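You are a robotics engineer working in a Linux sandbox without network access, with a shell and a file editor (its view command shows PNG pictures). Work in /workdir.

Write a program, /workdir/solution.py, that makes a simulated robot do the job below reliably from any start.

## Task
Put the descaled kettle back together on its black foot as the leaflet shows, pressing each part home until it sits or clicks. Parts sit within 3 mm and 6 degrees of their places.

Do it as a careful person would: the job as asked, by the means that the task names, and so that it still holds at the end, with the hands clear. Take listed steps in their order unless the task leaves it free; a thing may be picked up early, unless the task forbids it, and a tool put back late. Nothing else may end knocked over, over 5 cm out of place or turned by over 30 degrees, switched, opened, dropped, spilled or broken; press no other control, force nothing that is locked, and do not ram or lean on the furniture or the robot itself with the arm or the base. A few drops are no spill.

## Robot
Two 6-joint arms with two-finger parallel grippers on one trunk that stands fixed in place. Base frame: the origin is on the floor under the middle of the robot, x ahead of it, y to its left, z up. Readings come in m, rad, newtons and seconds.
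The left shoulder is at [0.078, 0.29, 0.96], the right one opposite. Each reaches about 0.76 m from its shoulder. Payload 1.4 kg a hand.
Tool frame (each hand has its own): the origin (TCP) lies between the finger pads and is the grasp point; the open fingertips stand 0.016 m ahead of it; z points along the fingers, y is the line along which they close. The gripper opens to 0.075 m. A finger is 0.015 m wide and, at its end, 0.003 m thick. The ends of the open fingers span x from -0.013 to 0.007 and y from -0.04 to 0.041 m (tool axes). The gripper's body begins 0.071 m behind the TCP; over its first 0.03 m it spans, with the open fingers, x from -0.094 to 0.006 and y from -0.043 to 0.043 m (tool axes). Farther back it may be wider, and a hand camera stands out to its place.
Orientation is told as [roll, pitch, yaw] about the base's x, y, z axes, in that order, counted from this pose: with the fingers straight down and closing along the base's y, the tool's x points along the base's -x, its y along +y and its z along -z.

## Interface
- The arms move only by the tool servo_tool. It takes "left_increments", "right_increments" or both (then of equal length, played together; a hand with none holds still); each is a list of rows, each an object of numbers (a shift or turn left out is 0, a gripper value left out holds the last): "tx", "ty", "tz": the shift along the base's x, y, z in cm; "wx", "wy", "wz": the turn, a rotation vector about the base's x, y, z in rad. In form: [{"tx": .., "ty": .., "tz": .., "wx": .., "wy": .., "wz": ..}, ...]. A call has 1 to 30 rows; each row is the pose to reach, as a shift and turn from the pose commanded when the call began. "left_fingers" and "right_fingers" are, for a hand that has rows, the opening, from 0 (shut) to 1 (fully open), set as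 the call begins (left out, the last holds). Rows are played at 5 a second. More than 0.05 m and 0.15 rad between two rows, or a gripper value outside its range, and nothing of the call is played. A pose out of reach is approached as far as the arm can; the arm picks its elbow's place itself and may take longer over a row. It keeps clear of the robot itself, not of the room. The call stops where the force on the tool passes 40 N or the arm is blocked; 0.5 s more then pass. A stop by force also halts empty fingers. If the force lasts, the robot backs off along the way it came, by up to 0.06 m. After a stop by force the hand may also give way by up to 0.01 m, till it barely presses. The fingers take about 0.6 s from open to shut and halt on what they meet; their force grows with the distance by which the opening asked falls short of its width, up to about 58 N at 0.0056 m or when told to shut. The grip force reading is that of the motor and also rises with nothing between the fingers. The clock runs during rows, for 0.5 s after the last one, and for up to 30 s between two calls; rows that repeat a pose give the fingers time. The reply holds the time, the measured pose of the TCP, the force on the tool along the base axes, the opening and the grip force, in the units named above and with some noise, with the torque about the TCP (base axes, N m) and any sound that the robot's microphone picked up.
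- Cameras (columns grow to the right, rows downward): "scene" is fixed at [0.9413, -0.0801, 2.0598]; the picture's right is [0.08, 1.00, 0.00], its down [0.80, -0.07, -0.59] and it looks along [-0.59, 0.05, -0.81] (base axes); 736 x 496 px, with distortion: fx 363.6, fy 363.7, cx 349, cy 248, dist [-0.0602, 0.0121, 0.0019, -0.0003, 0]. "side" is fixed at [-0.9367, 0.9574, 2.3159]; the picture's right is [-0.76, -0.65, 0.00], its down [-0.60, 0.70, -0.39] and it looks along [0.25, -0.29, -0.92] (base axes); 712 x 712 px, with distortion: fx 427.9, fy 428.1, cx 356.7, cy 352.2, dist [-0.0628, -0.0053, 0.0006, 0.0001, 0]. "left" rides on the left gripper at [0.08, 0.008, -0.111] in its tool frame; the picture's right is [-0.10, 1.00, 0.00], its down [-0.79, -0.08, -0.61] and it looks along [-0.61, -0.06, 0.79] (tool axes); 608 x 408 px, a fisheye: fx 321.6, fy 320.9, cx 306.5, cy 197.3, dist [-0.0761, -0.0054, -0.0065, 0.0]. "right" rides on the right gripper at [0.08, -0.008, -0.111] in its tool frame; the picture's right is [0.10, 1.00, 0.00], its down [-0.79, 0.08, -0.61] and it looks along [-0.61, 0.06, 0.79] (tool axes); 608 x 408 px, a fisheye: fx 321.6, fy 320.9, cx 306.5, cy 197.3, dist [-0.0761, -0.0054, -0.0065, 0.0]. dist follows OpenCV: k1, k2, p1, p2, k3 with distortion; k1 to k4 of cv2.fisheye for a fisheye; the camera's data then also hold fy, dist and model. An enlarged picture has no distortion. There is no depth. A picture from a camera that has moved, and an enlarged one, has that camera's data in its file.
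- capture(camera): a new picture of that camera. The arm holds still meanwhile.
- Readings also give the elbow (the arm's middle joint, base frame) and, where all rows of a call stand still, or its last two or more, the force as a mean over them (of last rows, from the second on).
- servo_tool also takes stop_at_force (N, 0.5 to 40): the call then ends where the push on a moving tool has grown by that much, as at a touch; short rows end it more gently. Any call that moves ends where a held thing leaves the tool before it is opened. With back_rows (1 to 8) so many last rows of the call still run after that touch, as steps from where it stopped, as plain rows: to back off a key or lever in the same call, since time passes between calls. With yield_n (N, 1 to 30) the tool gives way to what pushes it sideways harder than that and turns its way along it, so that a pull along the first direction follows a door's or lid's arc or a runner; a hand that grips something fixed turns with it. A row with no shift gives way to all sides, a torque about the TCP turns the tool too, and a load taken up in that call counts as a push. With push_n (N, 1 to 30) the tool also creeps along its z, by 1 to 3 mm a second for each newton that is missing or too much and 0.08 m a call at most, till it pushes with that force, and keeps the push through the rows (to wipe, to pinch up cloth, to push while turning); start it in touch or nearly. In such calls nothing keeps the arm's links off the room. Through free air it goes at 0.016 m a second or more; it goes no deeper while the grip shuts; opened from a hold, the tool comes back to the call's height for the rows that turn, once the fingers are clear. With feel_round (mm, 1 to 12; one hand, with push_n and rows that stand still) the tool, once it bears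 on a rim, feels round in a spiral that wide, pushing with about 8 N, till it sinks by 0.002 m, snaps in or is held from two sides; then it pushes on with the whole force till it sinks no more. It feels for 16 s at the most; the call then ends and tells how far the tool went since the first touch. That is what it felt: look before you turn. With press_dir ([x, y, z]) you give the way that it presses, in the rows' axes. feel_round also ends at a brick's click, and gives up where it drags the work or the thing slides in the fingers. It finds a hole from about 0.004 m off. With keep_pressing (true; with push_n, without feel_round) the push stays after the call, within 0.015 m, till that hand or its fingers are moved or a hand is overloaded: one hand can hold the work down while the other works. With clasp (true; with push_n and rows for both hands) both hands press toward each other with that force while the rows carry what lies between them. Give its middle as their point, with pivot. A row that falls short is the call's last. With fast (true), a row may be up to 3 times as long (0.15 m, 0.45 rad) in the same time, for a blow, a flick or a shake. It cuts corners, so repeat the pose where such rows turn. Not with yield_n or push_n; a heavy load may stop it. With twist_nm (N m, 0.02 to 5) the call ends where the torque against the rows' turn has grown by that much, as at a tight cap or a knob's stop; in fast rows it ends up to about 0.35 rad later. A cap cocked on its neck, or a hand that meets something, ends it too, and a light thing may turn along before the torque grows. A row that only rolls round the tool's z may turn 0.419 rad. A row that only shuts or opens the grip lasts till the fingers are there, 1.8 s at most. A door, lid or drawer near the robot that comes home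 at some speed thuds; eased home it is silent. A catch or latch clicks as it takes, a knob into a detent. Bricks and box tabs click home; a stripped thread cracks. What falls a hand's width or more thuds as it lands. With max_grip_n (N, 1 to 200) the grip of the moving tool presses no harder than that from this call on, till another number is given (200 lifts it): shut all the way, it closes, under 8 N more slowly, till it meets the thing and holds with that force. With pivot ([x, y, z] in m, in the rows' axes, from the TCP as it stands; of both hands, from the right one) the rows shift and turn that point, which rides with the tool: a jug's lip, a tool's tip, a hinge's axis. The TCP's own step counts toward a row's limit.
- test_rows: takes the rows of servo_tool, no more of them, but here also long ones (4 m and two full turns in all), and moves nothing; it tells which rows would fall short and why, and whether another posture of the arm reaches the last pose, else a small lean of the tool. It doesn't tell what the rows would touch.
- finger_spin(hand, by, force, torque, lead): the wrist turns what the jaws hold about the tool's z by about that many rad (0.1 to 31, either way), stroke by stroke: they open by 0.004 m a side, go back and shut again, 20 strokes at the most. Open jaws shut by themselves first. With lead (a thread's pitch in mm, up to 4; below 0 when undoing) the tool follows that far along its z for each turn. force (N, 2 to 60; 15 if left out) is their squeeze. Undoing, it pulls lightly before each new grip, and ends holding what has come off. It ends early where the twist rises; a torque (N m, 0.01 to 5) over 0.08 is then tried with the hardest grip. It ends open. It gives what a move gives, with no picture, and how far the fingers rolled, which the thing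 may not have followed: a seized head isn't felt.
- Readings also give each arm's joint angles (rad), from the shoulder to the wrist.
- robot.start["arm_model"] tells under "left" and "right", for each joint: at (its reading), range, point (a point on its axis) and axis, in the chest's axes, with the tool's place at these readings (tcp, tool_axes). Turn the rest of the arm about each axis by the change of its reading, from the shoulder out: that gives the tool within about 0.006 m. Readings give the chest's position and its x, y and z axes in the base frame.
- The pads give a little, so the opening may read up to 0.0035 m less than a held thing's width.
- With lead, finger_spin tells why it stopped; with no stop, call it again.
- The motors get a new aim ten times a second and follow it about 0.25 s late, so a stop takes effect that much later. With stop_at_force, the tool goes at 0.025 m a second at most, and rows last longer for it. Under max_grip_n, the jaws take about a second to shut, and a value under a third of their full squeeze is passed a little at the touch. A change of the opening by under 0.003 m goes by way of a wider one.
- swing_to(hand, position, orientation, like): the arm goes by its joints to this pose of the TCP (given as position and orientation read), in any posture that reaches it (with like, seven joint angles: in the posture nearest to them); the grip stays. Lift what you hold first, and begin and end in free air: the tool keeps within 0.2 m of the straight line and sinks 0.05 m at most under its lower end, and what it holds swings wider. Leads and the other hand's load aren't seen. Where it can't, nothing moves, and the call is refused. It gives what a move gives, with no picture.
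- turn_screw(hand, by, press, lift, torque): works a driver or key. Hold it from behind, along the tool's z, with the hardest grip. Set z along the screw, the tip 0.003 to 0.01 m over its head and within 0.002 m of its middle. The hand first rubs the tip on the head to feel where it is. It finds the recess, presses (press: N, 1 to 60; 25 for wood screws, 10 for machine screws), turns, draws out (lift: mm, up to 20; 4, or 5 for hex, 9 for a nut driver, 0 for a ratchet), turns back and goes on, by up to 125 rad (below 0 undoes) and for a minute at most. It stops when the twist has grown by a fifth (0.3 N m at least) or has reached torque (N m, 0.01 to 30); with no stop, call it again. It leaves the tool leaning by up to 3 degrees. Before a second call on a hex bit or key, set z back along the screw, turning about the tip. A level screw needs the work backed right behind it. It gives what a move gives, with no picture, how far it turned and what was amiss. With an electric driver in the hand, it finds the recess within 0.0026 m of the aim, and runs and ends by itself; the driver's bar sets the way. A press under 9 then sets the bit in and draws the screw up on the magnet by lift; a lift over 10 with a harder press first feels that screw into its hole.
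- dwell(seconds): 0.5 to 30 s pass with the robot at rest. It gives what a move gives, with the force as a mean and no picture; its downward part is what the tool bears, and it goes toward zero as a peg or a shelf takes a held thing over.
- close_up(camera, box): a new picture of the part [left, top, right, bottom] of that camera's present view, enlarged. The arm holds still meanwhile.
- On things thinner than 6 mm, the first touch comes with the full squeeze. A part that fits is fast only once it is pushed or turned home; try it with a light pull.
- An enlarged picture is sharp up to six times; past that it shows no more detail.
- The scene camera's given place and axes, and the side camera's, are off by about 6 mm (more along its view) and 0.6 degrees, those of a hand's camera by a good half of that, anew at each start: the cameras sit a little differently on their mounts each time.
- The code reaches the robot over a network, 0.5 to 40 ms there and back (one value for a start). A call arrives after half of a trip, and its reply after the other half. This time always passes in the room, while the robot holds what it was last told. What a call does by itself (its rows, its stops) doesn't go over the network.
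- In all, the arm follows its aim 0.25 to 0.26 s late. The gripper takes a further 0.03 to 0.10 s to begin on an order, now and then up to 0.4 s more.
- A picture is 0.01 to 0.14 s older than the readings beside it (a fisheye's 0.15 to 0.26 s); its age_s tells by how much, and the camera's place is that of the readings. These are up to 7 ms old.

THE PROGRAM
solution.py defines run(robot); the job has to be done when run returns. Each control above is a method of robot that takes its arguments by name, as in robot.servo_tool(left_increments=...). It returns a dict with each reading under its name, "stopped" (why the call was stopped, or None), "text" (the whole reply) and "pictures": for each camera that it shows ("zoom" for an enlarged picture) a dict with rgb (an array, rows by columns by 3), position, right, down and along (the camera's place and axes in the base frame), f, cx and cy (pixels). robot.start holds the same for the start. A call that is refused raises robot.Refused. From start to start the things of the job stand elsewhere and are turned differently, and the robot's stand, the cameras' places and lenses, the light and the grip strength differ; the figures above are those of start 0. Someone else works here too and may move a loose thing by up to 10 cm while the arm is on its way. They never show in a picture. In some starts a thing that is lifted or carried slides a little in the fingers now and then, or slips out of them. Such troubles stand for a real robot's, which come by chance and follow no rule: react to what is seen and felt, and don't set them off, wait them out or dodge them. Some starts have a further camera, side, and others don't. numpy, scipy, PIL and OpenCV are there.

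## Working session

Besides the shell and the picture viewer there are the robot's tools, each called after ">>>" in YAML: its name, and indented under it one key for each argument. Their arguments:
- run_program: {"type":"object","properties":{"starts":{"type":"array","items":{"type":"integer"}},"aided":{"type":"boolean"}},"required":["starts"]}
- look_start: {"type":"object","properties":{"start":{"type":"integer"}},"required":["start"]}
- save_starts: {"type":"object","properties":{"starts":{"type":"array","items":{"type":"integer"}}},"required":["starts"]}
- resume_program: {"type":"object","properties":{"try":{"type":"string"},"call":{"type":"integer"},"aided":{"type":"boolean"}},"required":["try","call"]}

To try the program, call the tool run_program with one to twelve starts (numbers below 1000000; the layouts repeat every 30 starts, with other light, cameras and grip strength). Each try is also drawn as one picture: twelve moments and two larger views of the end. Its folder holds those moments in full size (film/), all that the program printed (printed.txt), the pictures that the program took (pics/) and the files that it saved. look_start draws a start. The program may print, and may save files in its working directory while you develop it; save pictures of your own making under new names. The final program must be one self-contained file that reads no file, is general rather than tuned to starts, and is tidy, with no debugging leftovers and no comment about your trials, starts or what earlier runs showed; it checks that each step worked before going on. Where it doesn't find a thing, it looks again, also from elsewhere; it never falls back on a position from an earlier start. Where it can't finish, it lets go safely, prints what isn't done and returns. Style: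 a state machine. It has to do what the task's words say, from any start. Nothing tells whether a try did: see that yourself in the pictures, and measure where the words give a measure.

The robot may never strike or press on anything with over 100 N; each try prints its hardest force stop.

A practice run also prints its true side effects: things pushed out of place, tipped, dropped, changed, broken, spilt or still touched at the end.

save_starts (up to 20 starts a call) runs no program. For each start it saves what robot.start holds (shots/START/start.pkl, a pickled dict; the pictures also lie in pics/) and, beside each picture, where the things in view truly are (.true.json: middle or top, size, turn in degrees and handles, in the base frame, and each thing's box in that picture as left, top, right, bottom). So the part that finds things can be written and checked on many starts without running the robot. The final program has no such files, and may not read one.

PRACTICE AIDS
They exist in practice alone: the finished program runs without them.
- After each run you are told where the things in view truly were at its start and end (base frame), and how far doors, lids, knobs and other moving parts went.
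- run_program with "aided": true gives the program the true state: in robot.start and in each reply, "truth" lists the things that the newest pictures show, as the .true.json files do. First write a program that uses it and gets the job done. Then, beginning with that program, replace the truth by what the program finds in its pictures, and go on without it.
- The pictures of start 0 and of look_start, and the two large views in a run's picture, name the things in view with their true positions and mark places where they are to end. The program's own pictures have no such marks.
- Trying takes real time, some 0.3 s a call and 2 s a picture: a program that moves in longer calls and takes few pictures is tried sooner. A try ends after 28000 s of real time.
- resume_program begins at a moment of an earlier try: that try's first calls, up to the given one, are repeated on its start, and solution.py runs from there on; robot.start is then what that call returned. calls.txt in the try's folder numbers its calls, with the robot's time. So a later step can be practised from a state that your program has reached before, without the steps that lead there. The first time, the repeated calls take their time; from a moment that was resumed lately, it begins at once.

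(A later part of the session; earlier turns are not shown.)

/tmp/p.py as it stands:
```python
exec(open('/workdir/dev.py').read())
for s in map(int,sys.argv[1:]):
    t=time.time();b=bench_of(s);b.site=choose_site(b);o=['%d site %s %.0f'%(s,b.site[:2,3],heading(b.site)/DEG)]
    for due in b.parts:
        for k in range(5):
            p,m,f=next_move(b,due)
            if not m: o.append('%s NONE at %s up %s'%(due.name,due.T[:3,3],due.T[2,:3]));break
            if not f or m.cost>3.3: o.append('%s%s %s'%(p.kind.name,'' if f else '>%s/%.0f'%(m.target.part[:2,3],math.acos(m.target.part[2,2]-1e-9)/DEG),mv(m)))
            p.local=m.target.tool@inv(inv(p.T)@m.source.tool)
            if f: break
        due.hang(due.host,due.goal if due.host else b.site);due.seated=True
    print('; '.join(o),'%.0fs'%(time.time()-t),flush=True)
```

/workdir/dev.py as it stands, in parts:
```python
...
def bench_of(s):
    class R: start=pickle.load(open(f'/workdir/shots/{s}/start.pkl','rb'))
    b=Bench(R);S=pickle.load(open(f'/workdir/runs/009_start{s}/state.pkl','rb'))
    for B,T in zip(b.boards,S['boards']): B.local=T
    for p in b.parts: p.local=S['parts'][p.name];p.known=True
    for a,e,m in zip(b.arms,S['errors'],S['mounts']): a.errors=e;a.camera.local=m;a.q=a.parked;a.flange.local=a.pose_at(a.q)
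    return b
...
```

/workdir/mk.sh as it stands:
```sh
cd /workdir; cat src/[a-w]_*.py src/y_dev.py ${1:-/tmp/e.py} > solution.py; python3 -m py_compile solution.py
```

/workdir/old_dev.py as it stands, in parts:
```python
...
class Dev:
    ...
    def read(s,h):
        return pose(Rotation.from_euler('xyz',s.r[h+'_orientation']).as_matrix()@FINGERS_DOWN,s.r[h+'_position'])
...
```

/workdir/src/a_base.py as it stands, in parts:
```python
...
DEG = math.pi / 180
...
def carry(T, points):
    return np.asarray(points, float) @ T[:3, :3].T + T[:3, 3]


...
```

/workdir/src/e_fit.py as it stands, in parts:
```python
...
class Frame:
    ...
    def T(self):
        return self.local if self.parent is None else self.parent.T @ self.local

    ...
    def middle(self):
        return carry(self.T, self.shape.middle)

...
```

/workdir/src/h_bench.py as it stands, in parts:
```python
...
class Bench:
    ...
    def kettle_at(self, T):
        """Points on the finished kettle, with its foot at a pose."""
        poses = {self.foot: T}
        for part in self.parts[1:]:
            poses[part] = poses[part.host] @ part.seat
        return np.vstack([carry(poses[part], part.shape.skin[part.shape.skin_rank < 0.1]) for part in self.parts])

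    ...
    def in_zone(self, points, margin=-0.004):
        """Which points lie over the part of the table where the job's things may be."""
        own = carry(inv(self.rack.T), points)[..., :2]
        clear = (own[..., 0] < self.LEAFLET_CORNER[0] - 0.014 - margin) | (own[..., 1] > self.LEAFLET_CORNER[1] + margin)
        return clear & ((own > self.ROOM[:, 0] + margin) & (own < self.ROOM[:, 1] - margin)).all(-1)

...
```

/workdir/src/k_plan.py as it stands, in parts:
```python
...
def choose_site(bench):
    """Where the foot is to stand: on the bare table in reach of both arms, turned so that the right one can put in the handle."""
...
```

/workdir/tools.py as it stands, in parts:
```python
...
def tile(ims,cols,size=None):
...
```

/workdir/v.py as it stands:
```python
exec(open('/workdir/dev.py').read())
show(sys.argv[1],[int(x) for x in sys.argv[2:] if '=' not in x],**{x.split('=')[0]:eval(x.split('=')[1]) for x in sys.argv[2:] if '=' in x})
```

```bash
cd /workdir && cat src/m_skills.py src/y_dev.py; cat /tmp/e.py; cat dev.py
```

```text
# ------------------------------------------------------------------ skills

class Lost(Setback):
    """A part is not where it was believed to be."""

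    def __init__(self, part):
        super().__init__(f"the {part.name} is not where it was thought to be")
        self.part = part


def route_to(bench, arm, q, width=None):
    riders = [hand_balls(arm.width if width is None else width)]
    riders += [load_balls(body.shape, inv(arm.tool.T) @ body.T) for body in bench.known if arm.tool in body.line()]
    return Room(bench, arm).route(q, np.vstack(riders))


def travel(bench, arm, q, width=None):
    """Take an arm, with what it holds, to a posture by a free way."""
    corners = route_to(bench, arm, q, width)
    if corners is None:
        raise Setback(f"there is no free way for the {arm.name} arm")
    arm.sweep(corners, width)


def reach(bench, arm, T, width=None):
    travel(bench, arm, arm.within_limits(arm.solve(T)[0]), width)


def park(bench, arm):
    if norm(arm.q - arm.parked) > 0.15:
        travel(bench, arm, arm.parked)


def slide_doubt(part, mm, degrees):
    """Covariance of a held part for a slide along the pads and a turn about the pinch."""
    back = inv(part.local)
    A = np.kron(np.eye(2), back[:3, :3])
    A[:3, 3:] = skew(carry(back, (0, 0, 0.007))) @ back[:3, :3]
    return A @ doubt(np.array([1, 0.3, 1]) * mm, np.array([0.5, 1, 0.5]) * degrees) @ A.T


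def slides(part, far):
    """Guesses at how a part may have slid in the fingers."""
    turns = (0, -14, 14, -30, 30) if far else (0,)
    return [(part, turned(part.local, EY * turn * DEG, (0, 0, 0.007)), slide_doubt(part, 4, 8)) for turn in turns]


class Watch:
    """Both hands' view of a part and of the kettle while the part is put in."""

    def __init__(self, bench, arm, part):
        self.bench, self.arm, self.part = bench, arm, part
        self.arms, self.verdict = [arm], 0.6

    def call_helper(self, tools, T):
        helper = self.bench.other(self.arm)
        for q in itertools.islice(vantages(self.bench, self.arm, tools, self.part, T), 4):
            corners = route_to(self.bench, helper, q, WIDEST)
            if corners:
                helper.sweep(corners, WIDEST)
                self.arms = [self.arm, helper]
                return

    def see(self, unrest=0.3):
        """Measure the part against its seat; the unrest is how far (mm) things may well have moved since last seen."""
        bench, part, foot, hosts = self.bench, self.part, self.bench.foot, self.part.host.line()
        seat = Frame(part.goal, shape=part.shape)
        look = Look(bench, self.arms, np.vstack([around(part, 0.01), around(seat, 0.01), around(part.host, 0.006)]))
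        foot.covariance = foot.covariance + doubt((unrest, unrest, 0.02), (0.01, 0.01, unrest))
        for far in (False, True):
            if self.arm.held:
                part.covariance, guesses = part.covariance + slide_doubt(part, 0.3, 0.6), slides(part, far)
            else:
                part.covariance, guesses = part.covariance + doubt(unrest, unrest), [(part, part.local, doubt(5, 8))]
            look.fit([part] + hosts, [part] + hosts, guesses + [(foot, foot.local, doubt((8, 8, 0.3), (0.1, 0.1, 8)))] * far)
            if look.verdict(part) > 0.75 * self.verdict and look.verdict(part.host) > 0.4:
                break
        self.verdict = look.verdict(part)
        if max(look.verdict(host) for host in hosts) < Look.SEEN:
            raise Lost(foot)
        return look


class Handling:
    """One part's move by one arm: take it up, then set it down or fit it."""

    GRIP = 35

    def __init__(self, bench, part, move):
        self.bench, self.part, self.move, self.arm = bench, part, move, move.arm
        self.hold = inv(part.T) @ move.source.tool
        self.watch = Watch(bench, move.arm, part)

    def _tool_for(self, T, height=0.0):
        return shifted(T @ inv(self.part.local), EZ * height)

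    def _see_around(self):
        """A wide look, which places the hand among the boards and the other parts."""
        bench, part = self.bench, self.part
        look = Look(bench, [self.arm])
        others = [body for body in bench.lying if body is not part and norm(body.middle - part.middle) < 0.2]
        part.covariance = into(part.T, doubt((2, 2, 0.7), (2, 2, 3)))
        look.fit([part] + others + bench.boards, [part], [(part, part.local, into(part.T, doubt((8, 8, 1), (3, 3, 15))))])
        if look.verdict(part) < Look.SEEN:
            raise Lost(part)

    def _see_lying(self):
        part = self.part
        look = Look(self.bench, [self.arm], around(part, 0.012))
        part.covariance = part.covariance + into(part.T, doubt((0.7, 0.7, 0.1), 1.5))
        look.fit([part], [part])
        if look.verdict(part) < Look.SEEN:
            raise Lost(part)

    def _see_held(self):
        part = self.part
        look = Look(self.bench, [self.arm], around(part, 0.014))
        for far in (False, True):
            look.fit([part], [part], slides(part, far))
            if look.verdict(part) > 0.45:
                break
        if look.verdict(part) < Look.SEEN:
            raise Lost(part)

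    def take(self):
        arm, part, stop = self.arm, self.part, self.move.source
        park(self.bench, self.bench.other(arm))
        reach(self.bench, arm, shifted(stop.tool, stop.way_off), stop.opening)
        self._see_around()
        shift, turn = gap(stop.tool, part.T @ self.hold)
        if norm(shift) > 7 * MM or norm(turn) > 12 * DEG:
            raise Setback(f"the {part.name} lies otherwise than was thought")
        arm.settle(shifted(part.T @ self.hold, 0.7 * stop.way_off), (1.2, 3, 1.5, 1.5))
        arm.glide(part.T @ self.hold, 6 * MM)
        self._see_lying()
        arm.settle(part.T @ self.hold, (0.9, 0.9, 1.5, 1.5))
        arm.set_fingers(0.0, max_grip_n=self.GRIP)
        arm.set_fingers(None)
        if abs(arm.width + MM - self.move.grasp.width) > 3 * MM:
            arm.set_fingers(stop.opening)
            raise Lost(part)
        part.local = nudged(np.eye(4), offset(arm.tool.T, part.T @ self.hold) * (1, 0, 1, 0, 1, 0)) @ inv(self.hold)
        part.parent, part.covariance, arm.held = arm.tool, slide_doubt(part, 1, 2.5), part
        arm.lag.forget(1)
        arm.glide(shifted(arm.tool.T, EZ * stop.rise), 8 * MM)
        self._see_held()

    def _let_go(self):
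        arm, stop = self.arm, self.move.target
        arm.held = None
        arm.set_fingers(stop.opening)
        arm.glide(shifted(arm.tool.T, stop.way_off), 8 * MM)

    def set_down(self):
        arm, part, stop = self.arm, self.part, self.move.target
        target = stop.tool @ inv(self.hold)
        reach(self.bench, arm, self._tool_for(target, stop.rise))
        self._see_held()
        arm.settle(self._tool_for(target, 6 * MM), (2, 2, 1, 3))
        arm.bear(self._tool_for(target, -MM), 1, carry(part.local, part.kind.centre))
        part.hang(None, self.bench.rest_of(part.kind, part.T, 20))
        self._let_go()
        self._see_around()

    def _over_seat(self, height):
        return self._tool_for(self.part.goal_near(self.move.target.tool @ self.part.local), height)

    def bring(self):
        arm, part, stop, kind = self.arm, self.part, self.move.target, self.part.kind
        reach(self.bench, arm, self._over_seat(kind.approach))
        tools = [self._over_seat(kind.approach - 0.01), arm.tool.T, stop.tool, shifted(stop.tool, stop.way_off)]
        self.watch.call_helper(tools, tools[0] @ part.local)
        self.watch.see(1.5)

    def line_up(self):
        arm, part = self.arm, self.part
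        for _ in range(4):
            arm.settle(self._over_seat(part.kind.entry + 3.5 * MM), (0.4, 1.3, 0.6, 0.4), part.local[:3, 3])
            self.watch.see()
            shift, turn = part.miss()
            if norm(shift[:2]) < 0.6 * MM and norm(turn) < 1.2 * DEG:
                break

    def lower(self, height, force):
        self.arm.bear(self._over_seat(height), force, self.part.local[:3, 3])
        self.watch.see(0.6)


FINGERTIP = np.array([0, 0, 16.5]) * MM


def poke(bench, spot):
    """The arm and the tool pose that best put shut fingertips on a spot."""
    leans = [np.zeros(3)] + [way * lean * DEG for lean in (12, 25) for way in spokes(np.arange(8) * math.pi / 4)]
    turns = [rot(lean) @ rot(EZ * yaw) @ FINGERS_DOWN for lean in leans for yaw in np.arange(0, 360, 15) * DEG]
    tools = np.array([pose(R, spot - R @ FINGERTIP) for R in turns])
    choices = []
    for arm in bench.arms:
        joints, margins = arm.solve(shifted(tools, EZ * 6 * MM))
        room = Room(bench, arm, partner=[bench.other(arm).parked])
        costs = 0.4 * np.linalg.norm(joints - arm.q, axis=1) + 12 * (1 + tools[:, 2, 2]) + 2 * np.exp(-margins / 0.15)
        choices += [(cost, room, q, T) for cost, q, T, margin in zip(costs, joints, tools, margins) if margin > 0.07]
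    for _, room, q, T in sorted(choices, key=lambda choice: choice[0]):
        if room.clearance(q, hand_balls(0.0)) > 3 * MM:
            return room.arm, T
    raise Setback("no fingertip can reach the place to press")


def press(bench, part, spot, force):
    """Push down on a spot of a part with shut fingers."""
    arm, T = poke(bench, carry(part.T, spot))
    above = shifted(T, EZ * 9 * MM)
    if arm.width > 2 * MM:
        arm.set_fingers(0.0)
    if route_to(bench, arm, arm.solve(above)[0]) is None:
        park(bench, bench.other(arm))
    reach(bench, arm, above)
    arm.settle(shifted(T, EZ * 5 * MM), (1, 2, 3, 3), FINGERTIP)
    arm.bear(shifted(T, -EZ * np.clip(part.miss()[0][2], 0, 0.02)), force, FINGERTIP)
    arm.follow(arm.line_to(shifted(T, EZ * 0.012), 6 * MM), leads=0.0)
    return arm


# ---- dev only
import pickle, os, sys, time, glob, traceback
np.set_printoptions(precision=2, suppress=True, linewidth=200)
class Spy:
    def __init__(s, r, n=0): s.r = r; s.n = n; s.start = r.start; s.Refused = r.Refused; s.t = 0; s.truth = {}
    def __getattr__(s, k):
        def f(**kw):
            s.n += 1
            o = getattr(s.r, k)(**kw)
            s.t = o.get('time_s', s.t)
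            for t in o.get('truth') or []: s.truth[t['name']] = t
            if k == 'servo_tool':
                extra = [l for l in o['text'].split('\n') if not l.startswith(('left_', 'right_', 'time_s', 'chest', 'truth')) and 'allow a turn' not in l]
                extra = ' | '.join(extra)
                if extra not in SEEN or o['stopped'] or 'ound' in extra: print('   [%d] %s' % (s.n, extra[:300]))
                SEEN.add(extra)
            return o
        return f
SEEN = set()
def frames_of(b):
    F = {'rack': b.boards[0], 'board': b.boards[1]}
    F.update({p.name: p for p in b.parts})
    for a in b.arms: F.update({a.name + k: f for k, f in dict(flange=a.flange, tool=a.tool, camera=a.camera, f0=a.fingers[0], f1=a.fingers[1]).items()})
    return F
PLAIN = (int, float, bool, str, np.ndarray, np.floating, np.bool_, type(None), Counter)
def state_of(b):
    F = frames_of(b); N = {id(f): k for k, f in F.items()}
    S = {k: ({x: v for x, v in vars(f).items() if isinstance(v, PLAIN) and x not in ('seat', 'parent', 'shape', 'host')}, N.get(id(f.parent))) for k, f in F.items()}
    A = [({x: v for x, v in vars(a).items() if isinstance(v, PLAIN) and x != 'held'}, {k: v for k, v in a.reply.items() if k != 'pictures'}, a.held and a.held.name) for a in b.arms]
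    for x, a in zip(A, b.arms): x[0]['_lag'] = vars(a.lag)
    return pickle.loads(pickle.dumps((S, A)))
def restore(b, st):
    F = frames_of(b)
    for k, (v, par) in st[0].items(): vars(F[k]).update(v); F[k].parent = F.get(par)
    for a, (v, r, h) in zip(b.arms, st[1]): vars(a).update(v); a.reply = r; a.held = F.get(h); vars(a.lag).update(v.get('_lag', {}))
def save(b, tag, **more):
    print('== %s  call %d  t %.0f cpu %.0f' % (tag, b.robot.n, b.robot.t, time.process_time()), flush=True)
    pickle.dump((state_of(b), more), open('state_%d.pkl' % b.robot.n, 'wb'))
def resume(robot, run, call):
    spy = Spy(robot, call); spy.start = pickle.load(open('/workdir/runs/%s/start.pkl' % run, 'rb'))
    pickle.dump(spy.start, open('start.pkl', 'wb'))
    b = Bench(spy); st, more = pickle.load(open('/workdir/runs/%s/state_%d.pkl' % (run, call), 'rb')); restore(b, st)
    return b, more
def fresh(robot):
    pickle.dump(robot.start, open('start.pkl', 'wb'))
    return Bench(Spy(robot))
_look = Look.__init__; _fit = Look.fit
def look_init(s, bench, arms, *a, **k):
    _look(s, bench, arms, *a, **k); s.n = bench.robot.n; s.names = [x.name for x in arms]; s.before = state_of(bench); dump(s, [])
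def dump(s, bodies):
    pics = [(n, cv2.imencode('.jpg', p.levels[0], [1, 95, cv2.IMWRITE_JPEG_SAMPLING_FACTOR, cv2.IMWRITE_JPEG_SAMPLING_FACTOR_444])[1], vars(p.lens)) for n, p in zip(s.names, s.pictures)]
    pickle.dump(dict(pics=pics, before=s.before, after=state_of(s.bench), bodies=[getattr(b, 'name', 'rack') for b in bodies], truth=s.bench.robot.truth), open('look_%04d.pkl' % s.n, 'wb'))
def look_fit(s, bodies, *a, **k):
    p = bodies[0]; T0 = p.local
    r = _fit(s, bodies, *a, **k); dump(s, bodies); sh, tu = gap(T0, p.local)
    text = '  look %d %s %s' % (s.n, ' '.join('%.2f' % s.verdict(b) for b in bodies), 'held' if p.parent is not None and p.parent.shape is None else 'free')
    text += ' d %s %s' % (f1(sh / MM), f1(tu / DEG))
    if len(bodies) > 1 and getattr(p, 'host', None): text += ' MISS %s %s' % (f1(p.miss()[0] / MM), f1(p.miss()[1] / DEG))
    print(text, 'slop', ' '.join(f1(t.local[:3, 3] / MM) for t in s.tools), 'F', [x for x in s.bench.arms if x.name == s.names[0]][0].force[2], flush=True)
    return r
def f1(v): return '[' + ' '.join('%.1f' % x for x in v) + ']'
Look.__init__ = look_init; Look.fit = look_fit

def mv(m):
    if not m: return 'NONE'
    t=lambda s:'%.0f/%.0f'%(math.acos(np.clip(-s.tool[2,2],-1,1))/DEG,(s.opening-m.grasp.width)*500)
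    return '%s%.1f[%s %s] pinch %s pad %s'%(m.arm.name[0],m.cost,t(m.source),t(m.target),m.grasp.point/MM,carry(inv(m.grasp.tool),m.grasp.point)/MM)
_hinit = Handling.__init__
def hinit(h, b, p, m):
    print(p.name, mv(m), 'drop %.0f' % ((m.target.part[2, 3] - p.goal[2, 3]) / MM if p.host else 0), 'call', b.robot.n, flush=True); _hinit(h, b, p, m)
Handling.__init__ = hinit
VERBOSE = [0]
_follow = Arm.follow
def follow(a, path, *x, **k):
    q0 = a.q; _follow(a, path, *x, **k); T = a.pose_at(path[-1])
    if VERBOSE[0]: print('    move', a.name[0], ''.join(str(j + 1) for j in range(6) if abs(path[-1][j] - q0[j]) > 1e-5).ljust(6), f1(gap(T, a.flange.T)[0] / MM), '%.1f' % (norm(gap(T, a.flange.T)[1]) / DEG), 'Fz', a.force[2], *(a.lag.values.T * 1e3).round(0).astype(int))
Arm.follow = follow
_sf = Arm.set_fingers
def sf(a, w, **k):
    _sf(a, w, **k)
    if w is None: print('  grip %.1f force %.0f' % (a.width / MM, a.reply[a.name + '_grasp_force']))
Arm.set_fingers = sf

_bear = Arm.bear
def bear(a, T, f, *x, **k):
    _bear(a, T, f, *x, **k); print('  bear %.0f: Fz %.1f short %s' % (f, a.force[2], f1(gap(T, a.tool.T)[0] / MM)))
Arm.bear = bear

def fitit(b,p,steps=((0,0),),forces=(3,8,15)):
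    m,final=Planner(b,p).to_goal(p.goal)
    while not final:
        h=Handling(b,p,m);h.take();h.set_down();m,final=Planner(b,p).to_goal(p.goal)
    h=Handling(b,p,m);h.take();h.bring();h.line_up();drop=m.target.part[2,3]-p.goal[2,3]
    for z,f in steps: h.lower(z*MM+drop,f)
    p.hang(p.host);h._let_go();h.watch.see(1);p.seated=True
    for f in forces:
        for spot in p.kind.spots[::3]: a=press(b,p,spot,f)
        a.set_fingers(.04);h.watch.see(1)
    park(b,b.other(h.arm));save(b,p.name)
def run(robot):
    b,_=resume(robot,'016_start0',334);P={p.name:p for p in b.parts}
    fitit(b,P['jug'],forces=(4,15))
    fitit(b,P['steam pipe'])
    fitit(b,P['water gauge'],forces=(3,8))
import os
os.environ.setdefault('OPENBLAS_NUM_THREADS','1');os.environ.setdefault('OMP_NUM_THREADS','1')
import sys,pickle,time,glob,json
for f in sorted(glob.glob('/workdir/src/[a-w]_*.py')): exec(compile(open(f).read(),f,'exec'))
sys.path.insert(0,'/workdir')
from tools import tile,gam,truth,plot
np.set_printoptions(precision=2,suppress=True,linewidth=200)
NAMES={'kettle foot':'foot','control block':'block','heating plate':'plate','seal ring':'seal','limescale filter':'filter','steam pipe':'pipe','water gauge':'gauge','thermostat':'thermostat','steel jug':'jug','kettle handle':'handle','switch block':'switch','pilot lens':'lens','rocker cap':'cap','dished lid':'lid','lid knob':'knob'}
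def draw(pic,bodies,screens=(),g=0.6,crop=True,size=480,flip=True):
    im=gam(pic.levels[0][:,:,::-1],g);bodies=[b for b in bodies if pic.faces(b)]
    P_,_,w=outline_of(pic,bodies,list(screens),3) if bodies else (np.zeros((0,3)),0,[]);u=pic.pixels(P_)
    lo,hi=(np.maximum(u.min(0)-20,0).astype(int),np.minimum(u.max(0)+20,pic.lens.size).astype(int)) if crop and len(u) else (np.zeros(2,int),pic.lens.size)
    im=im[lo[1]:hi[1],lo[0]:hi[0]];k=size/max(im.shape[:2]);im=cv2.resize(im,None,fx=k,fy=k,interpolation=cv2.INTER_CUBIC)
    for (x,y),ww in zip((u-lo+.5)*k-.5,w):
        x,y=int(round(x)),int(round(y))
        if 0<=y<im.shape[0] and 0<=x<im.shape[1]: im[y,x]=(0,255,0) if ww==1 else (255,255,0)
    return np.ascontiguousarray(im[::-1,::-1]) if flip else im
def bench_of(s):
    class R: start=pickle.load(open(f'/workdir/shots/{s}/start.pkl','rb'))
    b=Bench(R);S=pickle.load(open(f'/workdir/runs/009_start{s}/state.pkl','rb'))
    for B,T in zip(b.boards,S['boards']): B.local=T
    for p in b.parts: p.local=S['parts'][p.name];p.known=True
    for a,e,m in zip(b.arms,S['errors'],S['mounts']): a.errors=e;a.camera.local=m;a.q=a.parked;a.flange.local=a.pose_at(a.q)
    return b
def mv(m):
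    if not m: return 'NONE'
    t=lambda s:'%.0f/%.0f'%(math.acos(np.clip(-s.tool[2,2],-1,1))/DEG,(s.opening-m.grasp.width)*500)
    return '%s%.1f[%s %s]'%(m.arm.name[0],m.cost,t(m.source),t(m.target))
def dimfit(V,makers,groups,reaches=(2,1.5,1,.7,.5),fixed=(),sig=1.5,spacing=4):
    """V: dict of dims; makers: {key: fn()->Shape}; groups: list of dict(items=[(picture,body,screens)], free=[frames], priors); body.key names its maker."""
    names=[k for k in V if k not in fixed];x0=np.array([V[k] for k in names],float);K=len(names)
    for g in groups: g.setdefault('priors',[f.local for f in g['free']])
    def assign(S):
        for g in groups:
            for _,b,scr in g['items']:
                for x in [b]+list(scr):
                    if getattr(x,'key',None) in S: x.shape=S[x.key]
    for reach in reaches:
        S={};DC={}
        for key,mk in makers.items():
            s0=S[key]=mk();ds=[]
            for k in names:
                for e in (1e-4,-1e-4):
                    V[k]+=e;s=mk();V[k]-=e
                    if len(s.core)==len(s0.core) and np.abs(s.core-s0.core).max()<1e-5: ds.append(((s.core-s0.core)/e,(s.rounding-s0.rounding)/e));break
                else: ds.append((0*s0.core,0*s0.rounding))
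            DC[key]=np.array([d[0] for d in ds]),np.array([d[1] for d in ds])
        assign(S)
        for g in groups: g['m']=[m for m in (Match(p,b,sc,reach*MM,spacing) for p,b,sc in g['items'] if p.faces(b)) if m.count]
        for slack in (.6,.45,.3,.2,.15):
            H0=np.eye(K)/sig**2;g0=(np.array([V[k] for k in names])-x0)/sig**2;back=[]
            for g in groups:
                F=g['free'];n=K+6*len(F);H=np.zeros((n,n));r=np.zeros(n)
                H[K:,K:]=np.linalg.inv(linalg.block_diag(*[f.covariance for f in F]));r[K:]=H[K:,K:]@np.concatenate([offset(p,f.local) for p,f in zip(g['priors'],F)])
                for m in g['m']:
                    pts,gr,res,w=m.pulls(slack);J=np.zeros((m.count,n));b=m.body;T=b.T
                    if getattr(b,'key',None) in DC:
                        out=b.shape.contour(carry(inv(T),m.picture.eye),m.index)[1];dc,dr=DC[b.key]
                        J[:,:K]=((dc[:,m.index]+dr[:,m.index,None]*out)*(gr@T[:3,:3])).sum(2).T
                    for j,f in enumerate(F):
                        sg=(f in b.line())-(f in m.picture.frame.line())
                        if sg: J[:,K+6*j:K+6*j+6]=sg*levers(f,pts,gr)
                    H+=(J.T*w)@J;r+=J.T@(w*res)
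                Hi=np.linalg.inv(H[K:,K:]);H0+=H[:K,:K]-H[:K,K:]@Hi@H[K:,:K];g0+=r[:K]-H[:K,K:]@Hi@r[K:];back.append((Hi,H[K:,:K],r[K:]))
            st=-np.linalg.solve(H0,g0)
            for k,d in zip(names,st): V[k]+=float(d)
            for key,s in S.items(): s.core=s.core+np.tensordot(st,DC[key][0],1);s.rounding=s.rounding+st@DC[key][1]
            for g,(Hi,B,r) in zip(groups,back):
                d=-Hi@(r+B@st)
                for j,f in enumerate(g['free']): f.local=nudged(f.local,d[6*j:6*j+6])
    sd=np.sqrt(np.diag(np.linalg.inv(H0)))
    print(', '.join('%s=%.2f%s'%(k,V[k],'?' if s>.4 else '') for k,s in zip(names,sd)),'|',' '.join('%.0f'%(100*score([m for m in g['m'] if getattr(m.body,'key',None) in S])) for g in groups))
    assign({k:mk() for k,mk in makers.items()})
_src=open('/workdir/src/y_dev.py').read();exec(_src[_src.index('def frames_of'):_src.index('def save')])
_K={};_mk=make_kinds
def make_kinds():
    if not _K: _K.update(_mk())
    return _K
def rundir(run): return glob.glob(f'/workdir/runs/{run}*')[0]
def bench_at(run,call=None,st=None):
    class R: start=pickle.load(open(rundir(run)+'/start.pkl','rb'))
    b=Bench(R);restore(b,st or pickle.load(open(rundir(run)+f'/state_{call}.pkl','rb'))[0]);b.P={p.name:p for p in b.parts};b.robot=None
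    for a in b.arms: a.robot=None
    return b
def load_look(run,n,when='after'):
    D=pickle.load(open(rundir(run)+'/look_%04d.pkl'%n,'rb'));b=bench_at(run,st=D[when]);pics=[]
    for name,j,l in D['pics']:
        a=[a for a in b.arms if a.name==name][0];d=dict(rgb=cv2.imdecode(j,1),f=l['focal'][0],fy=l['focal'][1],cx=l['centre'][0],cy=l['centre'][1],model=l['model'],dist=l['dist'])
        pics.append(Picture(d,a.camera,a.white))
    b.truth=D['truth']
    return b,pics,[b.P.get(k,b.rack) for k in D['bodies']]
def show(run,ns,cols=4,size=450,when='after',crop=False,bare=False):
    ims=[]
    for n in ns:
        b,pics,bodies=load_look(run,n,when)
        for p in pics:
            im=draw(p,[] if bare else bodies,b.screens,size=size,crop=crop);cv2.putText(im,str(n),(4,16),0,.5,(0,0,255),2);ims.append(im)
    cv2.imwrite('/tmp/a.png',tile(ims,min(cols,len(ims)),(size,size)))
```

```bash
cd /workdir && cat src/i_survey.py; sed -n 1,75p src/e_fit.py
```

```text
# ------------------------------------------------------------------ survey

def stitch(tiles):
    """One picture's data from enlarged tiles of the same camera."""
    focal = min(tile["f"] for tile in tiles)
    lenses = [Lens(tile) for tile in tiles]
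    low = np.min([-lens.centre * focal / lens.focal for lens in lenses], axis=0)
    size = np.max([(lens.size - lens.centre) * focal / lens.focal - low for lens in lenses], axis=0).astype(int)
    rgb = np.zeros((size[1], size[0], 3), np.uint8)
    for tile, lens in zip(tiles, lenses):
        warp = np.column_stack([np.diag(focal / lens.focal), -lens.centre * focal / lens.focal - low])
        cv2.warpAffine(np.ascontiguousarray(tile["rgb"], np.uint8), warp, rgb.shape[1::-1], rgb, cv2.INTER_LINEAR, cv2.BORDER_TRANSPARENT)
    return {"rgb": rgb, "f": focal, "cx": -low[0], "cy": -low[1]}


def still(picture, bodies):
    """Pin a picture to its camera's present pose, with the bodies that now may be in its way."""
    camera = Frame(picture.frame.T)
    picture.frame = camera
    picture.blinds = [Frame(inv(camera.T) @ body.T, camera, shape=body.shape) for body in bodies]
    return picture


class Calibration:
    """Pictures from one hand, and the errors of the arm and of the camera's mount that they reveal."""

    SLOP = doubt(0.6, 0.08)

    def __init__(self, arm):
        self.arm, self.mount = arm, arm.camera.local
        self.prior = linalg.block_diag(np.diag(Arm.DOUBTS ** 2), arm.camera.covariance)
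        self.values, self.covariance = np.zeros(len(self.prior)), self.prior
        self.views = []

    def camera(self, joints, values):
        return self.arm.pose_with(joints, values[:-6]) @ nudged(self.mount, values[-6:])

    def expect(self, joints):
        """The camera's pose by the present values, and how it changes with them."""
        T = self.camera(joints, self.values)
        return T, np.array([offset(T, self.camera(joints, self.values + step)) for step in np.eye(len(self.values)) * 1e-4]).T / 1e-4

    def add(self, picture, joints, bodies):
        """Find where a picture was taken from, going by bodies whose places are known."""
        T, A = self.expect(joints)
        camera = picture.frame
        camera.local, camera.covariance = T, A @ self.covariance @ A.T + doubt(3, 0.5)
        sizes = np.sqrt(np.diag(camera.covariance))
        bodies, edges, guesses = [body for body in bodies if picture.faces(body)], EdgeMap(picture, 1), []
        outline = outline_of(picture, bodies, bodies, 6) if bodies else [()]
        if len(outline[0]) < 60:
            return False
        for roll in np.arange(-round(sizes[5] / 0.009), round(sizes[5] / 0.009) + 1) * 0.025:
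            camera.local = nudged(T, np.r_[0, 0, 0, 0, 0, roll])
            shift, worth = edges.slide(*outline, 3 * picture.lens.focal[0] * math.hypot(sizes[3:5].max(), sizes[:2].max() / 0.25))
            middle = picture.pixels(outline[0]).mean(0)
            guesses.append((worth, turned(camera.T, swing(picture.rays(middle + shift), picture.rays(middle)), picture.eye)))
        camera.local = max(guesses, key=lambda guess: guess[0])[1]
        matches, _ = fit([picture], bodies, bodies, [camera], (9, 6, 4, 2.5), [T], 8)
        if score(matches) < 0.28:
            return False
        gain = self.covariance @ A.T @ np.linalg.inv(camera.covariance)
        self.values, self.covariance = self.values + gain @ offset(T, camera.T), self.covariance - gain @ A @ self.covariance
        self.views.append((picture, joints))
        return True

    def linearise(self):
        """The cameras' poses and their joint covariance as known before any picture."""
        poses, slopes = zip(*[self.expect(joints) for _, joints in self.views])
        A = np.vstack(slopes)
        covariance = A @ self.prior @ A.T + np.kron(np.eye(len(poses)), self.SLOP)
        return poses, A, covariance

    def conclude(self):
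        """Hand the errors that explain the cameras' fitted poses to the arm."""
        for _ in range(2):
            poses, A, covariance = self.linearise()
            seen = np.concatenate([offset(T, picture.frame.T) for T, (picture, _) in zip(poses, self.views)])
            self.values = self.prior @ A.T @ np.linalg.solve(covariance, seen + A @ self.values)
        self.arm.errors, self.arm.camera.local = self.values[:-6], nudged(self.mount, self.values[-6:])
        self.arm.note(self.arm.reply)


class Survey:
    """Finds the boards and the parts, and measures the arms against them."""

    # Tool poses from which a hand's camera sees its half of the table: x, y, z, yaw, pitch, lean.
    TOUR = [(0.27, 0.30, 0.98, 0, 4, 0), (0.34, 0.38, 0.94, -45, 0, -15), (0.46, 0.38, 0.93, -85, 20, 0),
            (0.55, 0.32, 0.93, -108, 32, 0), (0.46, 0.14, 0.93, 85, 18, 0), (0.34, 0.10, 0.93, 45, 0, 15),
            (0.28, 0.14, 0.94, -20, -8, 0)]
    # Large and plainly coloured parts are looked for first, so that they cannot be taken for the others.
    ORDER = "gauge pipe seal jug lid foot plate handle knob cap thermostat lens filter block switch".split()
    SURE, LIKELY = 0.52, 0.42

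    def __init__(self, bench):
        self.bench = bench
        self.scene = Frame(given_pose(bench.robot.start["pictures"]["scene"]), None, doubt(6, 0.6))
        self.white = None

    def overview(self):
        """An enlarged picture of the whole work zone from the fixed camera."""
        robot = self.bench.robot
        lens = Lens(robot.start["pictures"]["scene"])
        zone = np.array(list(itertools.product(*(np.arange(*span, 0.03) for span in ZONE), (TABLE_TOP, TABLE_TOP + 0.1))))
        pixels = np.clip(lens.pixels(carry(inv(self.scene.T), zone)), 0, lens.size - 1)
        size = lens.size / np.clip(1.4 / MM * norm(self.scene.T[:3, 3] - zone.mean(0)) / lens.focal[0], 1.2, 6)
        tiles = []
        for cell in np.unique((pixels - pixels.min(0)) // (size - 8), axis=0):
            low = np.clip(pixels.min(0) + cell * (size - 8) - 4, 0, lens.size - 1 - size)
            tiles.append(robot.close_up(camera="scene", box=[int(value) for value in (*low, *(low + size))])["pictures"]["zoom"])
        picture = Picture(stitch(tiles), self.scene, np.ones(3))
        picture.white = table_colour([picture])
        return still(picture, [piece for arm in self.bench.arms for piece in arm.hand])

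    def tour(self, arm):
        """Pictures of the table from one hand, each with the joint angles at which it was taken."""
        views = []
        for stop in self.TOUR:
            arm.sweep([arm.posture(*stop)], WIDEST)
            views.append((still(arm.picture(), arm.hand), arm.q - arm.errors[6:]))
        arm.white = table_colour([picture for picture, _ in views])
        for picture, _ in views:
            picture.white = arm.white
        return views

    @staticmethod
    def measure_mount(arm):
        """Find how the camera sits on the hand, from where it sees the fingers at two openings."""
        camera, given = arm.camera, arm.camera.local
        for width in (0.07, 0.012):
            arm.set_fingers(width)
            picture = arm.picture(carry(arm.tool.T, [(x, y, z) for x, z in ((-14, 22), (8, -40)) for y in (-45, 45)] * np.array(MM)))
            prior = camera.local
            if prior is given:
                outline = outline_of(picture, arm.fingers, arm.hand, 4)
                shift, _ = EdgeMap(picture, 1).slide(*outline, 11 * MM * picture.scale(arm.tool.T[:3, 3]))
                tips = arm.tool.T[:3, 3]
                seen = picture.eye + picture.rays(picture.pixels(tips) + shift) * norm(tips - picture.eye)
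                camera.hang(arm.tool, shifted(camera.T, tips - seen))
            _, covariance = fit([picture], arm.fingers, arm.hand, [camera], (3, 2, 1.2, 0.8), [prior])
            camera.covariance = covariance + doubt(0.15, 0.02)

    def adjust(self, overview, calibrations, reaches):
        """Fit all cameras and all known bodies at once."""
        bench = self.bench
        pictures, priors, blocks = [overview], [self.scene.T], [self.scene.covariance]
        means = [np.zeros(6)]
        for calibration in calibrations:
            poses, A, covariance = calibration.linearise()
            pictures += [picture for picture, _ in calibration.views]
            priors += poses
            means.append(-A @ calibration.values)
            blocks.append(covariance)
        bodies = bench.fixtures
        priors += [upright(*board.T[:2, 3], TABLE_TOP, heading(board.T)) for board in bench.boards] + [part.T for part in bench.known]
        blocks += [doubt((20, 20, 0.05), (0.02, 0.02, 4))] * 2 + [doubt(8, 6)] * len(bench.known)
        fit(pictures, bodies, bodies, [picture.frame for picture in pictures] + bodies, reaches, priors, 8,
            linalg.block_diag(*blocks), np.concatenate(means + [np.zeros(6 * len(bodies))]))
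        for calibration in calibrations:
            calibration.conclude()
        return pictures

    def search(self, part, scans, rests, count):
        """Look for a part in each scan, and try what turns up against all the pictures."""
        bench, pictures, best = self.bench, [scan.picture for scan in scans], (0.0, None)
        holder = HOLDERS.get(part.kind.name)

        def guesses():
            if holder:
                yield bench.rack.T @ upright(*np.array([*holder[:2], BOARD[2]]) * MM)
            for scan in scans:
                yield from [T for _, T in scan.find(part.kind, rests, count)[:2]]

        for T in guesses():
            body = Frame(T, None, doubt(3, 4), part.shape)
            fit(pictures, [body], bench.fixtures, [body], (4, 2.5, 1.5, 1), spacing=3)
            if bench.in_zone(body.middle):
                best = max(best, (verdict(pictures, body, bench.fixtures), body.T), key=lambda result: result[0])
            if best[0] > self.SURE:
                break
        return best

    def in_order(self):
        return sorted([part for part in self.bench.parts if not part.known], key=lambda part: self.ORDER.index(part.kind.name))

    def gather(self, scans, needed, count, every_rest=False):
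        for part in self.in_order():
            worth, T = self.search(part, scans, part.kind.rests if every_rest else part.kind.usual_rests, count)
            if worth > needed:
                part.hang(None, T)
                part.known = True

    def run(self):
        bench = self.bench
        for arm in bench.arms:
            arm.sweep([arm.parked])
        overview = self.overview()
        scan = Scan(bench, overview)
        for board, side in zip(bench.boards, (-1, 1)):
            scan.find_board(board, side)
        self.adjust(overview, [], (5, 3, 2))
        self.gather([Scan(bench, overview)], self.SURE, 6)
        calibrations = []
        for arm in bench.arms:
            views = self.tour(arm)
            self.measure_mount(arm)
            arm.sweep([arm.parked])
            calibration = Calibration(arm)
            for _ in range(2):
                views = [view for view in views if not calibration.add(*view, bench.fixtures)]
            if len(calibration.views) < 3:
                raise Setback(f"the {arm.name} hand's pictures do not agree with the overview")
            calibrations.append(calibration)
        self.adjust(overview, calibrations, (6, 4, 3))
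        pictures = self.adjust(overview, calibrations, (2, 1.5))
        self.scene.local = overview.frame.T
        for part in bench.known:
            part.known = verdict(pictures, part, bench.fixtures) > self.LIKELY
        if self.in_order():
            scans = [Scan(bench, picture) for picture in pictures]
            self.gather(scans, self.SURE, 3)
            self.gather(scans, self.LIKELY, 3, every_rest=True)
        return pictures


# ------------------------------------------------------------ pose fitting

def doubt(mm, degrees):
    """Covariance of a pose from its standard deviations (one number or one for each axis)."""
    return np.diag(np.r_[np.ones(3) * mm * MM, np.ones(3) * degrees * DEG] ** 2)


def into(T, covariance):
    """A pose covariance given in a parent's axes, in the axes of the pose T."""
    R = np.kron(np.eye(2), T[:3, :3])
    return R.T @ covariance @ R


def offset(A, B):
    """Shift and turn from A to B as one vector, in the axes of A."""
    D = inv(A) @ B
    return np.r_[D[:3, 3], cv2.Rodrigues(D[:3, :3])[0].ravel()]


def nudged(T, step):
    return T @ pose(rot(step[3:]), step[:3])


class Frame:
    """An uncertain pose, fixed to a parent frame or to the base."""

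    def __init__(self, local, parent=None, covariance=None, shape=None):
        self.local, self.parent, self.covariance, self.shape = local, parent, covariance, shape

    @property
    def T(self):
        return self.local if self.parent is None else self.parent.T @ self.local

    @property
    def middle(self):
        return carry(self.T, self.shape.middle)

    def line(self):
        return [self] + (self.parent.line() if self.parent else [])

    def hang(self, parent, T=None):
        T = self.T if T is None else T
        self.parent, self.local = parent, T if parent is None else inv(parent.T) @ T


class Picture:
    def __init__(self, data, frame, white):
        self.lens, self.frame, self.white = Lens(data), frame, np.asarray(white, np.float32)
        self.levels = [np.ascontiguousarray(data["rgb"], np.uint8)]
        for _ in range(4):
            self.levels.append(cv2.pyrDown(self.levels[-1]))
        self.axis, *corners = self.lens.rays(self.lens.size * np.array([(0.5, 0.5), (0, 0), (0, 1), (1, 0), (1, 1)]))
        self.spread = math.acos(min(corners @ self.axis))
        self.blinds = []

    @property
    def eye(self):
        return self.frame.T[:3, 3]

    def pixels(self, points):
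        return self.lens.pixels(carry(inv(self.frame.T), points))

    def rays(self, pixels):
        return self.lens.rays(pixels) @ self.frame.T[:3, :3].T

    def holds(self, pixels, border=3):
        inside = ((pixels > border) & (pixels < self.lens.size - 1 - border)).all(-1)
        if self.lens.model == "fisheye":
            inside &= np.linalg.norm(pixels - self.lens.centre, axis=-1) < 0.49 * self.lens.size[0]
        return inside

    def scale(self, point):
        """Pixels to the metre at a point."""
```

View /workdir/start0/pics/000_scene.png

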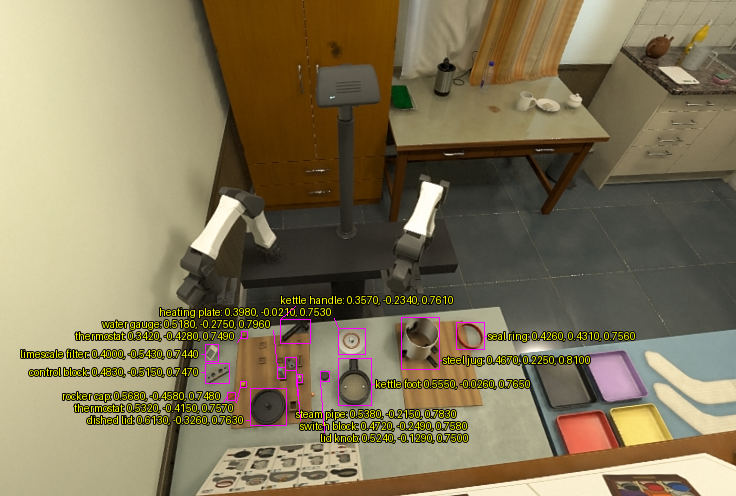

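```bash
cd /workdir && git add -A src dev.py mk.sh v.py tools.py >/dev/null 2>&1; git -c user.name=a -c user.email=a@b commit -qm "work" 2>&1 | tail -1; sed -i 's/math.acos(m.target.part\[2,2\]-1e-9)/math.acos(np.clip(m.target.part[2,2],-1,1))/' /tmp/p.py; (python3 /tmp/p.py 0 3 5 6 9 > /tmp/p1.txt 2>&1 &  python3 /tmp/p.py 10 12 14 17 18 > /tmp/p2.txt 2>&1; wait); cat /tmp/p1.txt /tmp/p2.txt; cat tools.py | head -40; ls -la /workdir/.git 2>&1 | head -3
```

```text
bash: line 114: git: command not found
0 site [ 0.41 -0.01] 78; plate>[0.56 0.35]/0 l0.6[20/7 20/4]; filter>[ 0.53 -0.43]/67 r1.1[11/7 12/4]; filter>[ 0.52 -0.43]/67 r1.0[4/7 4/4] 16s
3 site [ 0.33 -0.01] 80; plate>[0.41 0.23]/0 l0.2[0/7 0/4]; filter>[ 0.44 -0.14]/67 r1.9[31/7 32/4]; handle>[ 0.5  -0.09]/88 r1.3[9/7 8/4]; handle>[ 0.5  -0.09]/88 r1.1[2/7 2/4]; handle>[ 0.5  -0.09]/88 r1.1[2/7 2/4]; handle>[ 0.5  -0.09]/88 r1.1[2/7 2/4]; handle>[ 0.5  -0.09]/88 r1.1[2/7 2/4]; switch l4.1[45/7 45/2] 45s
5 site [ 0.39 -0.01] 78; plate>[0.49 0.17]/0 l0.3[0/7 0/4]; limescale filter NONE at [ 0.6  -0.13  0.74] up [-0.92 -0.04  0.4 ]; handle>[0.45 0.31]/88 l2.2[35/7 37/4]; handle l4.2[18/7 70/4] 20s
6 site [ 0.38 -0.01] 79; thermostat>[0.38 0.26]/0 l0.5[20/7 20/4]; plate>[0.44 0.32]/0 l0.2[0/7 0/4]; thermostat>[0.38 0.22]/73 l3.1[11/5 17/4]; filter>[ 0.54 -0.06]/90 r3.0[19/7 20/4]; filter>[0.37 0.24]/90 r2.6[47/7 47/4]; filter>[0.36 0.48]/90 l1.1[2/7 2/4]; filter>[0.36 0.48]/90 l1.1[2/7 2/4]; filter>[0.36 0.48]/90 l1.1[2/7 2/4] 34s
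9 site [ 0.36 -0.01] 79; filter>[0.35 0.3 ]/67 l0.2[4/7 3/4]; handle>[0.53 0.27]/88 l0.8[2/7 2/4]; filter>[ 0.5  -0.11]/67 l2.4[50/7 50/4]; handle>[0.51 0.27]/88 l0.8[2/7 2/4]; handle r3.5[53/7 35/4] 25s
10 site [ 0.33 -0.01] 80; block>[0.41 0.27]/0 l1.4[0/7 0/4]; lens>[0.38 0.45]/0 l1.0[32/7 27/4]; limescale filter NONE at [0.21 0.01 0.74] up [-0.91  0.02  0.41]; handle>[ 0.45 -0.05]/88 r2.2[21/7 22/4]; handle>[ 0.45 -0.05]/88 r2.4[22/7 22/4]; handle>[ 0.45 -0.05]/88 r2.4[22/7 22/4]; handle>[ 0.45 -0.05]/88 r2.4[22/7 22/4]; handle>[ 0.45 -0.05]/88 r2.4[22/7 22/4]; switch>[0.38 0.32]/34 r1.8[19/7 54/4] 32s
12 site [ 0.39 -0.01] 78; thermostat>[0.38 0.27]/0 l0.3[1/7 0/4]; filter>[0.49 0.21]/67 l0.3[4/7 4/4]; block>[ 0.56 -0.04]/180 r4.8[27/7 27/4]; block>[ 0.56 -0.04]/180 r4.8[35/7 35/4]; block>[ 0.56 -0.04]/180 r4.8[35/7 35/4]; block>[ 0.56 -0.04]/180 r4.8[35/7 35/4]; block>[ 0.56 -0.04]/180 r4.8[35/7 35/4]; thermostat>[ 0.36 -0.49]/73 r1.2[4/7 17/4]; filter>[0.56 0.04]/67 l1.7[33/7 33/4] 26s
14 site [ 0.33 -0.01] 80; filter r4.7[14/7 80/4]; handle>[ 0.52 -0.18]/88 r1.7[6/7 12/4]; handle>[ 0.47 -0.14]/88 r1.8[12/7 12/4]; handle>[ 0.47 -0.14]/88 r1.7[12/7 12/4]; handle>[ 0.47 -0.14]/88 r1.7[12/7 12/4]; handle>[ 0.47 -0.14]/88 r1.7[12/7 12/4]; knob>[0.38 0.28]/90 r4.1[35/7 55/4] 49s
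17 site [0.35 0.  ] 82; limescale filter NONE at [ 0.48 -0.07  0.74] up [-0.92  0.03  0.4 ]; handle>[ 0.57 -0.05]/88 r1.3[2/7 2/4]; handle>[0.44 0.25]/88 r2.7[43/7 43/4]; handle r3.8[53/7 35/4] 26s
18 site [ 0.33 -0.01] 80; block>[0.36 0.28]/90 r5.3[27/3 63/4]; block l5.1[35/7 55/4]; jug>[0.36 0.33]/0 l0.7[28/7 35/4]; limescale filter NONE at [ 0.45 -0.    0.74] up [-0.91  0.01  0.41]; handle>[ 0.56 -0.02]/88 r1.7[4/7 8/4]; handle>[ 0.56 -0.02]/88 r1.9[8/7 8/4]; handle>[ 0.56 -0.02]/88 r1.9[8/7 8/4]; handle>[ 0.56 -0.02]/88 r1.9[8/7 8/4]; handle>[ 0.56 -0.02]/88 r1.9[8/7 8/4] 44s
import json,glob,pickle,numpy as np,cv2
def truth(s):
    out={}
    best=[]
    for f in glob.glob(f'shots/{s}/pics/*.true.json'):
        for t in json.load(open(f))['things']:
            k=(t['name'],tuple(t['centre']))
            out[k]=t
    return list(out.values())
def tile(ims,cols,size=None):
    ims=[cv2.imread(i) if isinstance(i,str) else i for i in ims]
    if size is None: size=(ims[0].shape[1],ims[0].shape[0])
    o=[]
    for i in ims:
        s=min(size[0]/i.shape[1],size[1]/i.shape[0])
        j=cv2.resize(i,None,fx=s,fy=s,interpolation=cv2.INTER_AREA if s<1 else cv2.INTER_CUBIC)[:size[1],:size[0]]
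        k=np.zeros((size[1],size[0],3),np.uint8);k[:j.shape[0],:j.shape[1]]=j;o.append(k)
    while len(o)%cols:o.append(np.zeros_like(o[0]))
    return np.vstack([np.hstack(o[i:i+cols]) for i in range(0,len(o),cols)])
def gam(f,g=0.65):
    i=cv2.imread(f) if isinstance(f,str) else f
    return ((i/255.)**g*255).astype(np.uint8)
def zs(run,ns,cols,size=(500,500),g=0.65,flip=True,out='/tmp/a.png'):
    ims=[gam(glob.glob(f'runs/{run}/pics/{n:03d}_*.png')[0],g) for n in ns]
    if flip: ims=[i[::-1,::-1] for i in ims]
    cv2.imwrite(out,tile(ims,cols,size))
def zs(run,ns,cols,size=(500,500),g=0.65,flip=True,out='/tmp/a.png'):
    log=pickle.load(open(f'runs/{run}/log.pkl','rb'))
    ims=[gam(list(log[n][2]['pictures'].values())[0]['rgb'][:,:,::-1],g) for n in ns]
    if flip: ims=[i[::-1,::-1] for i in ims]
    cv2.imwrite(out,tile(ims,cols,size))
def plot(series,size=(300,260),title=''):
    im=np.full((size[1],size[0],3),255,np.uint8)
    A=np.vstack([np.c_[x,y] for x,y in series]);lo,hi=A.min(0),A.max(0)+1e-9
    cols=[(200,0,0),(0,0,220),(0,150,0),(0,0,0),(200,0,200),(0,160,200)]
    f=lambda p:np.c_[10+(p[:,0]-lo[0])/(hi[0]-lo[0])*(size[0]-20),size[1]-20-(p[:,1]-lo[1])/(hi[1]-lo[1])*(size[1]-40)].astype(np.int32)
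    z=f(np.zeros((1,2)))[0];cv2.line(im,(0,z[1]),(size[0],z[1]),(200,200,200));cv2.line(im,(z[0],0),(z[0],size[1]),(200,200,200))
    for (x,y),c in zip(series,cols):
        p=f(np.c_[x,y]);cv2.polylines(im,[p],False,c,1,cv2.LINE_AA)
        for q in p: cv2.circle(im,tuple(map(int,q)),2,c,-1)
ls: cannot access '/workdir/.git': No such file or directory
```

```bash
cd /workdir && mkdir -p bak && cp -r src bak/src_$(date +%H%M) && cat > /tmp/q.py <<'E'
exec(open('/workdir/dev.py').read())
ims=[]
for s in (0,3,5,6,9,10,12,14,17,18):
    b=bench_of(s);b.site=choose_site(b)
    im=np.full((330,620,3),230,np.uint8);k=480
    f=lambda p:np.c_[(p[:,1]+.68)*k,(p[:,0]-.1)*k].astype(int)
    def dots(P,c):
        u=f(P);u=u[(u>=0).all(1)&(u<(620,330)).all(1)];im[u[:,1],u[:,0]]=c
    g=np.array(list(itertools.product(np.arange(.1,.8,.002),np.arange(-.68,.62,.002),[.74])));dots(g[b.in_zone(g)],(255,255,255))
    for B in b.boards:
        P=carry(B.T,B.shape.skin);dots(P,(120,190,230));dots(P[P[:,2]>.75],(30,90,160))
    dots(b.kettle_at(b.site),(0,220,0))
    for p in b.parts:
        dots(carry(p.T,p.shape.skin),(90,90,90))
    for p in b.parts: cv2.putText(im,p.kind.name[:4]+('' if p.T[2,2]>.98 else '%.0f'%(math.acos(p.T[2,2])/DEG)),tuple(map(int,f(p.middle[None])[0])),0,.4,(0,0,255),1)
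    cv2.putText(im,str(s),(4,20),0,.7,(255,0,0),2);ims.append(im)
cv2.imwrite('/tmp/a.png',tile(ims,3))
print(b.arms[0].chain.limits/DEG, b.arms[0].chain.points, b.arms[0].chain.tool[:3,3])
E
python3 /tmp/q.py
```

```text
[[-148.  173.]
 [ -88.  118.]
 [   2.  175.]
 [ -88.   88.]
 [   2.  178.]
 [-118.  118.]] [[0.06 0.3  0.92]
 [0.08 0.3  0.96]
 [0.08 0.3  1.22]
 [0.33 0.3  1.28]
 [0.36 0.3  1.21]
 [0.33 0.3  1.17]] [0.28 0.3  1.04]
```

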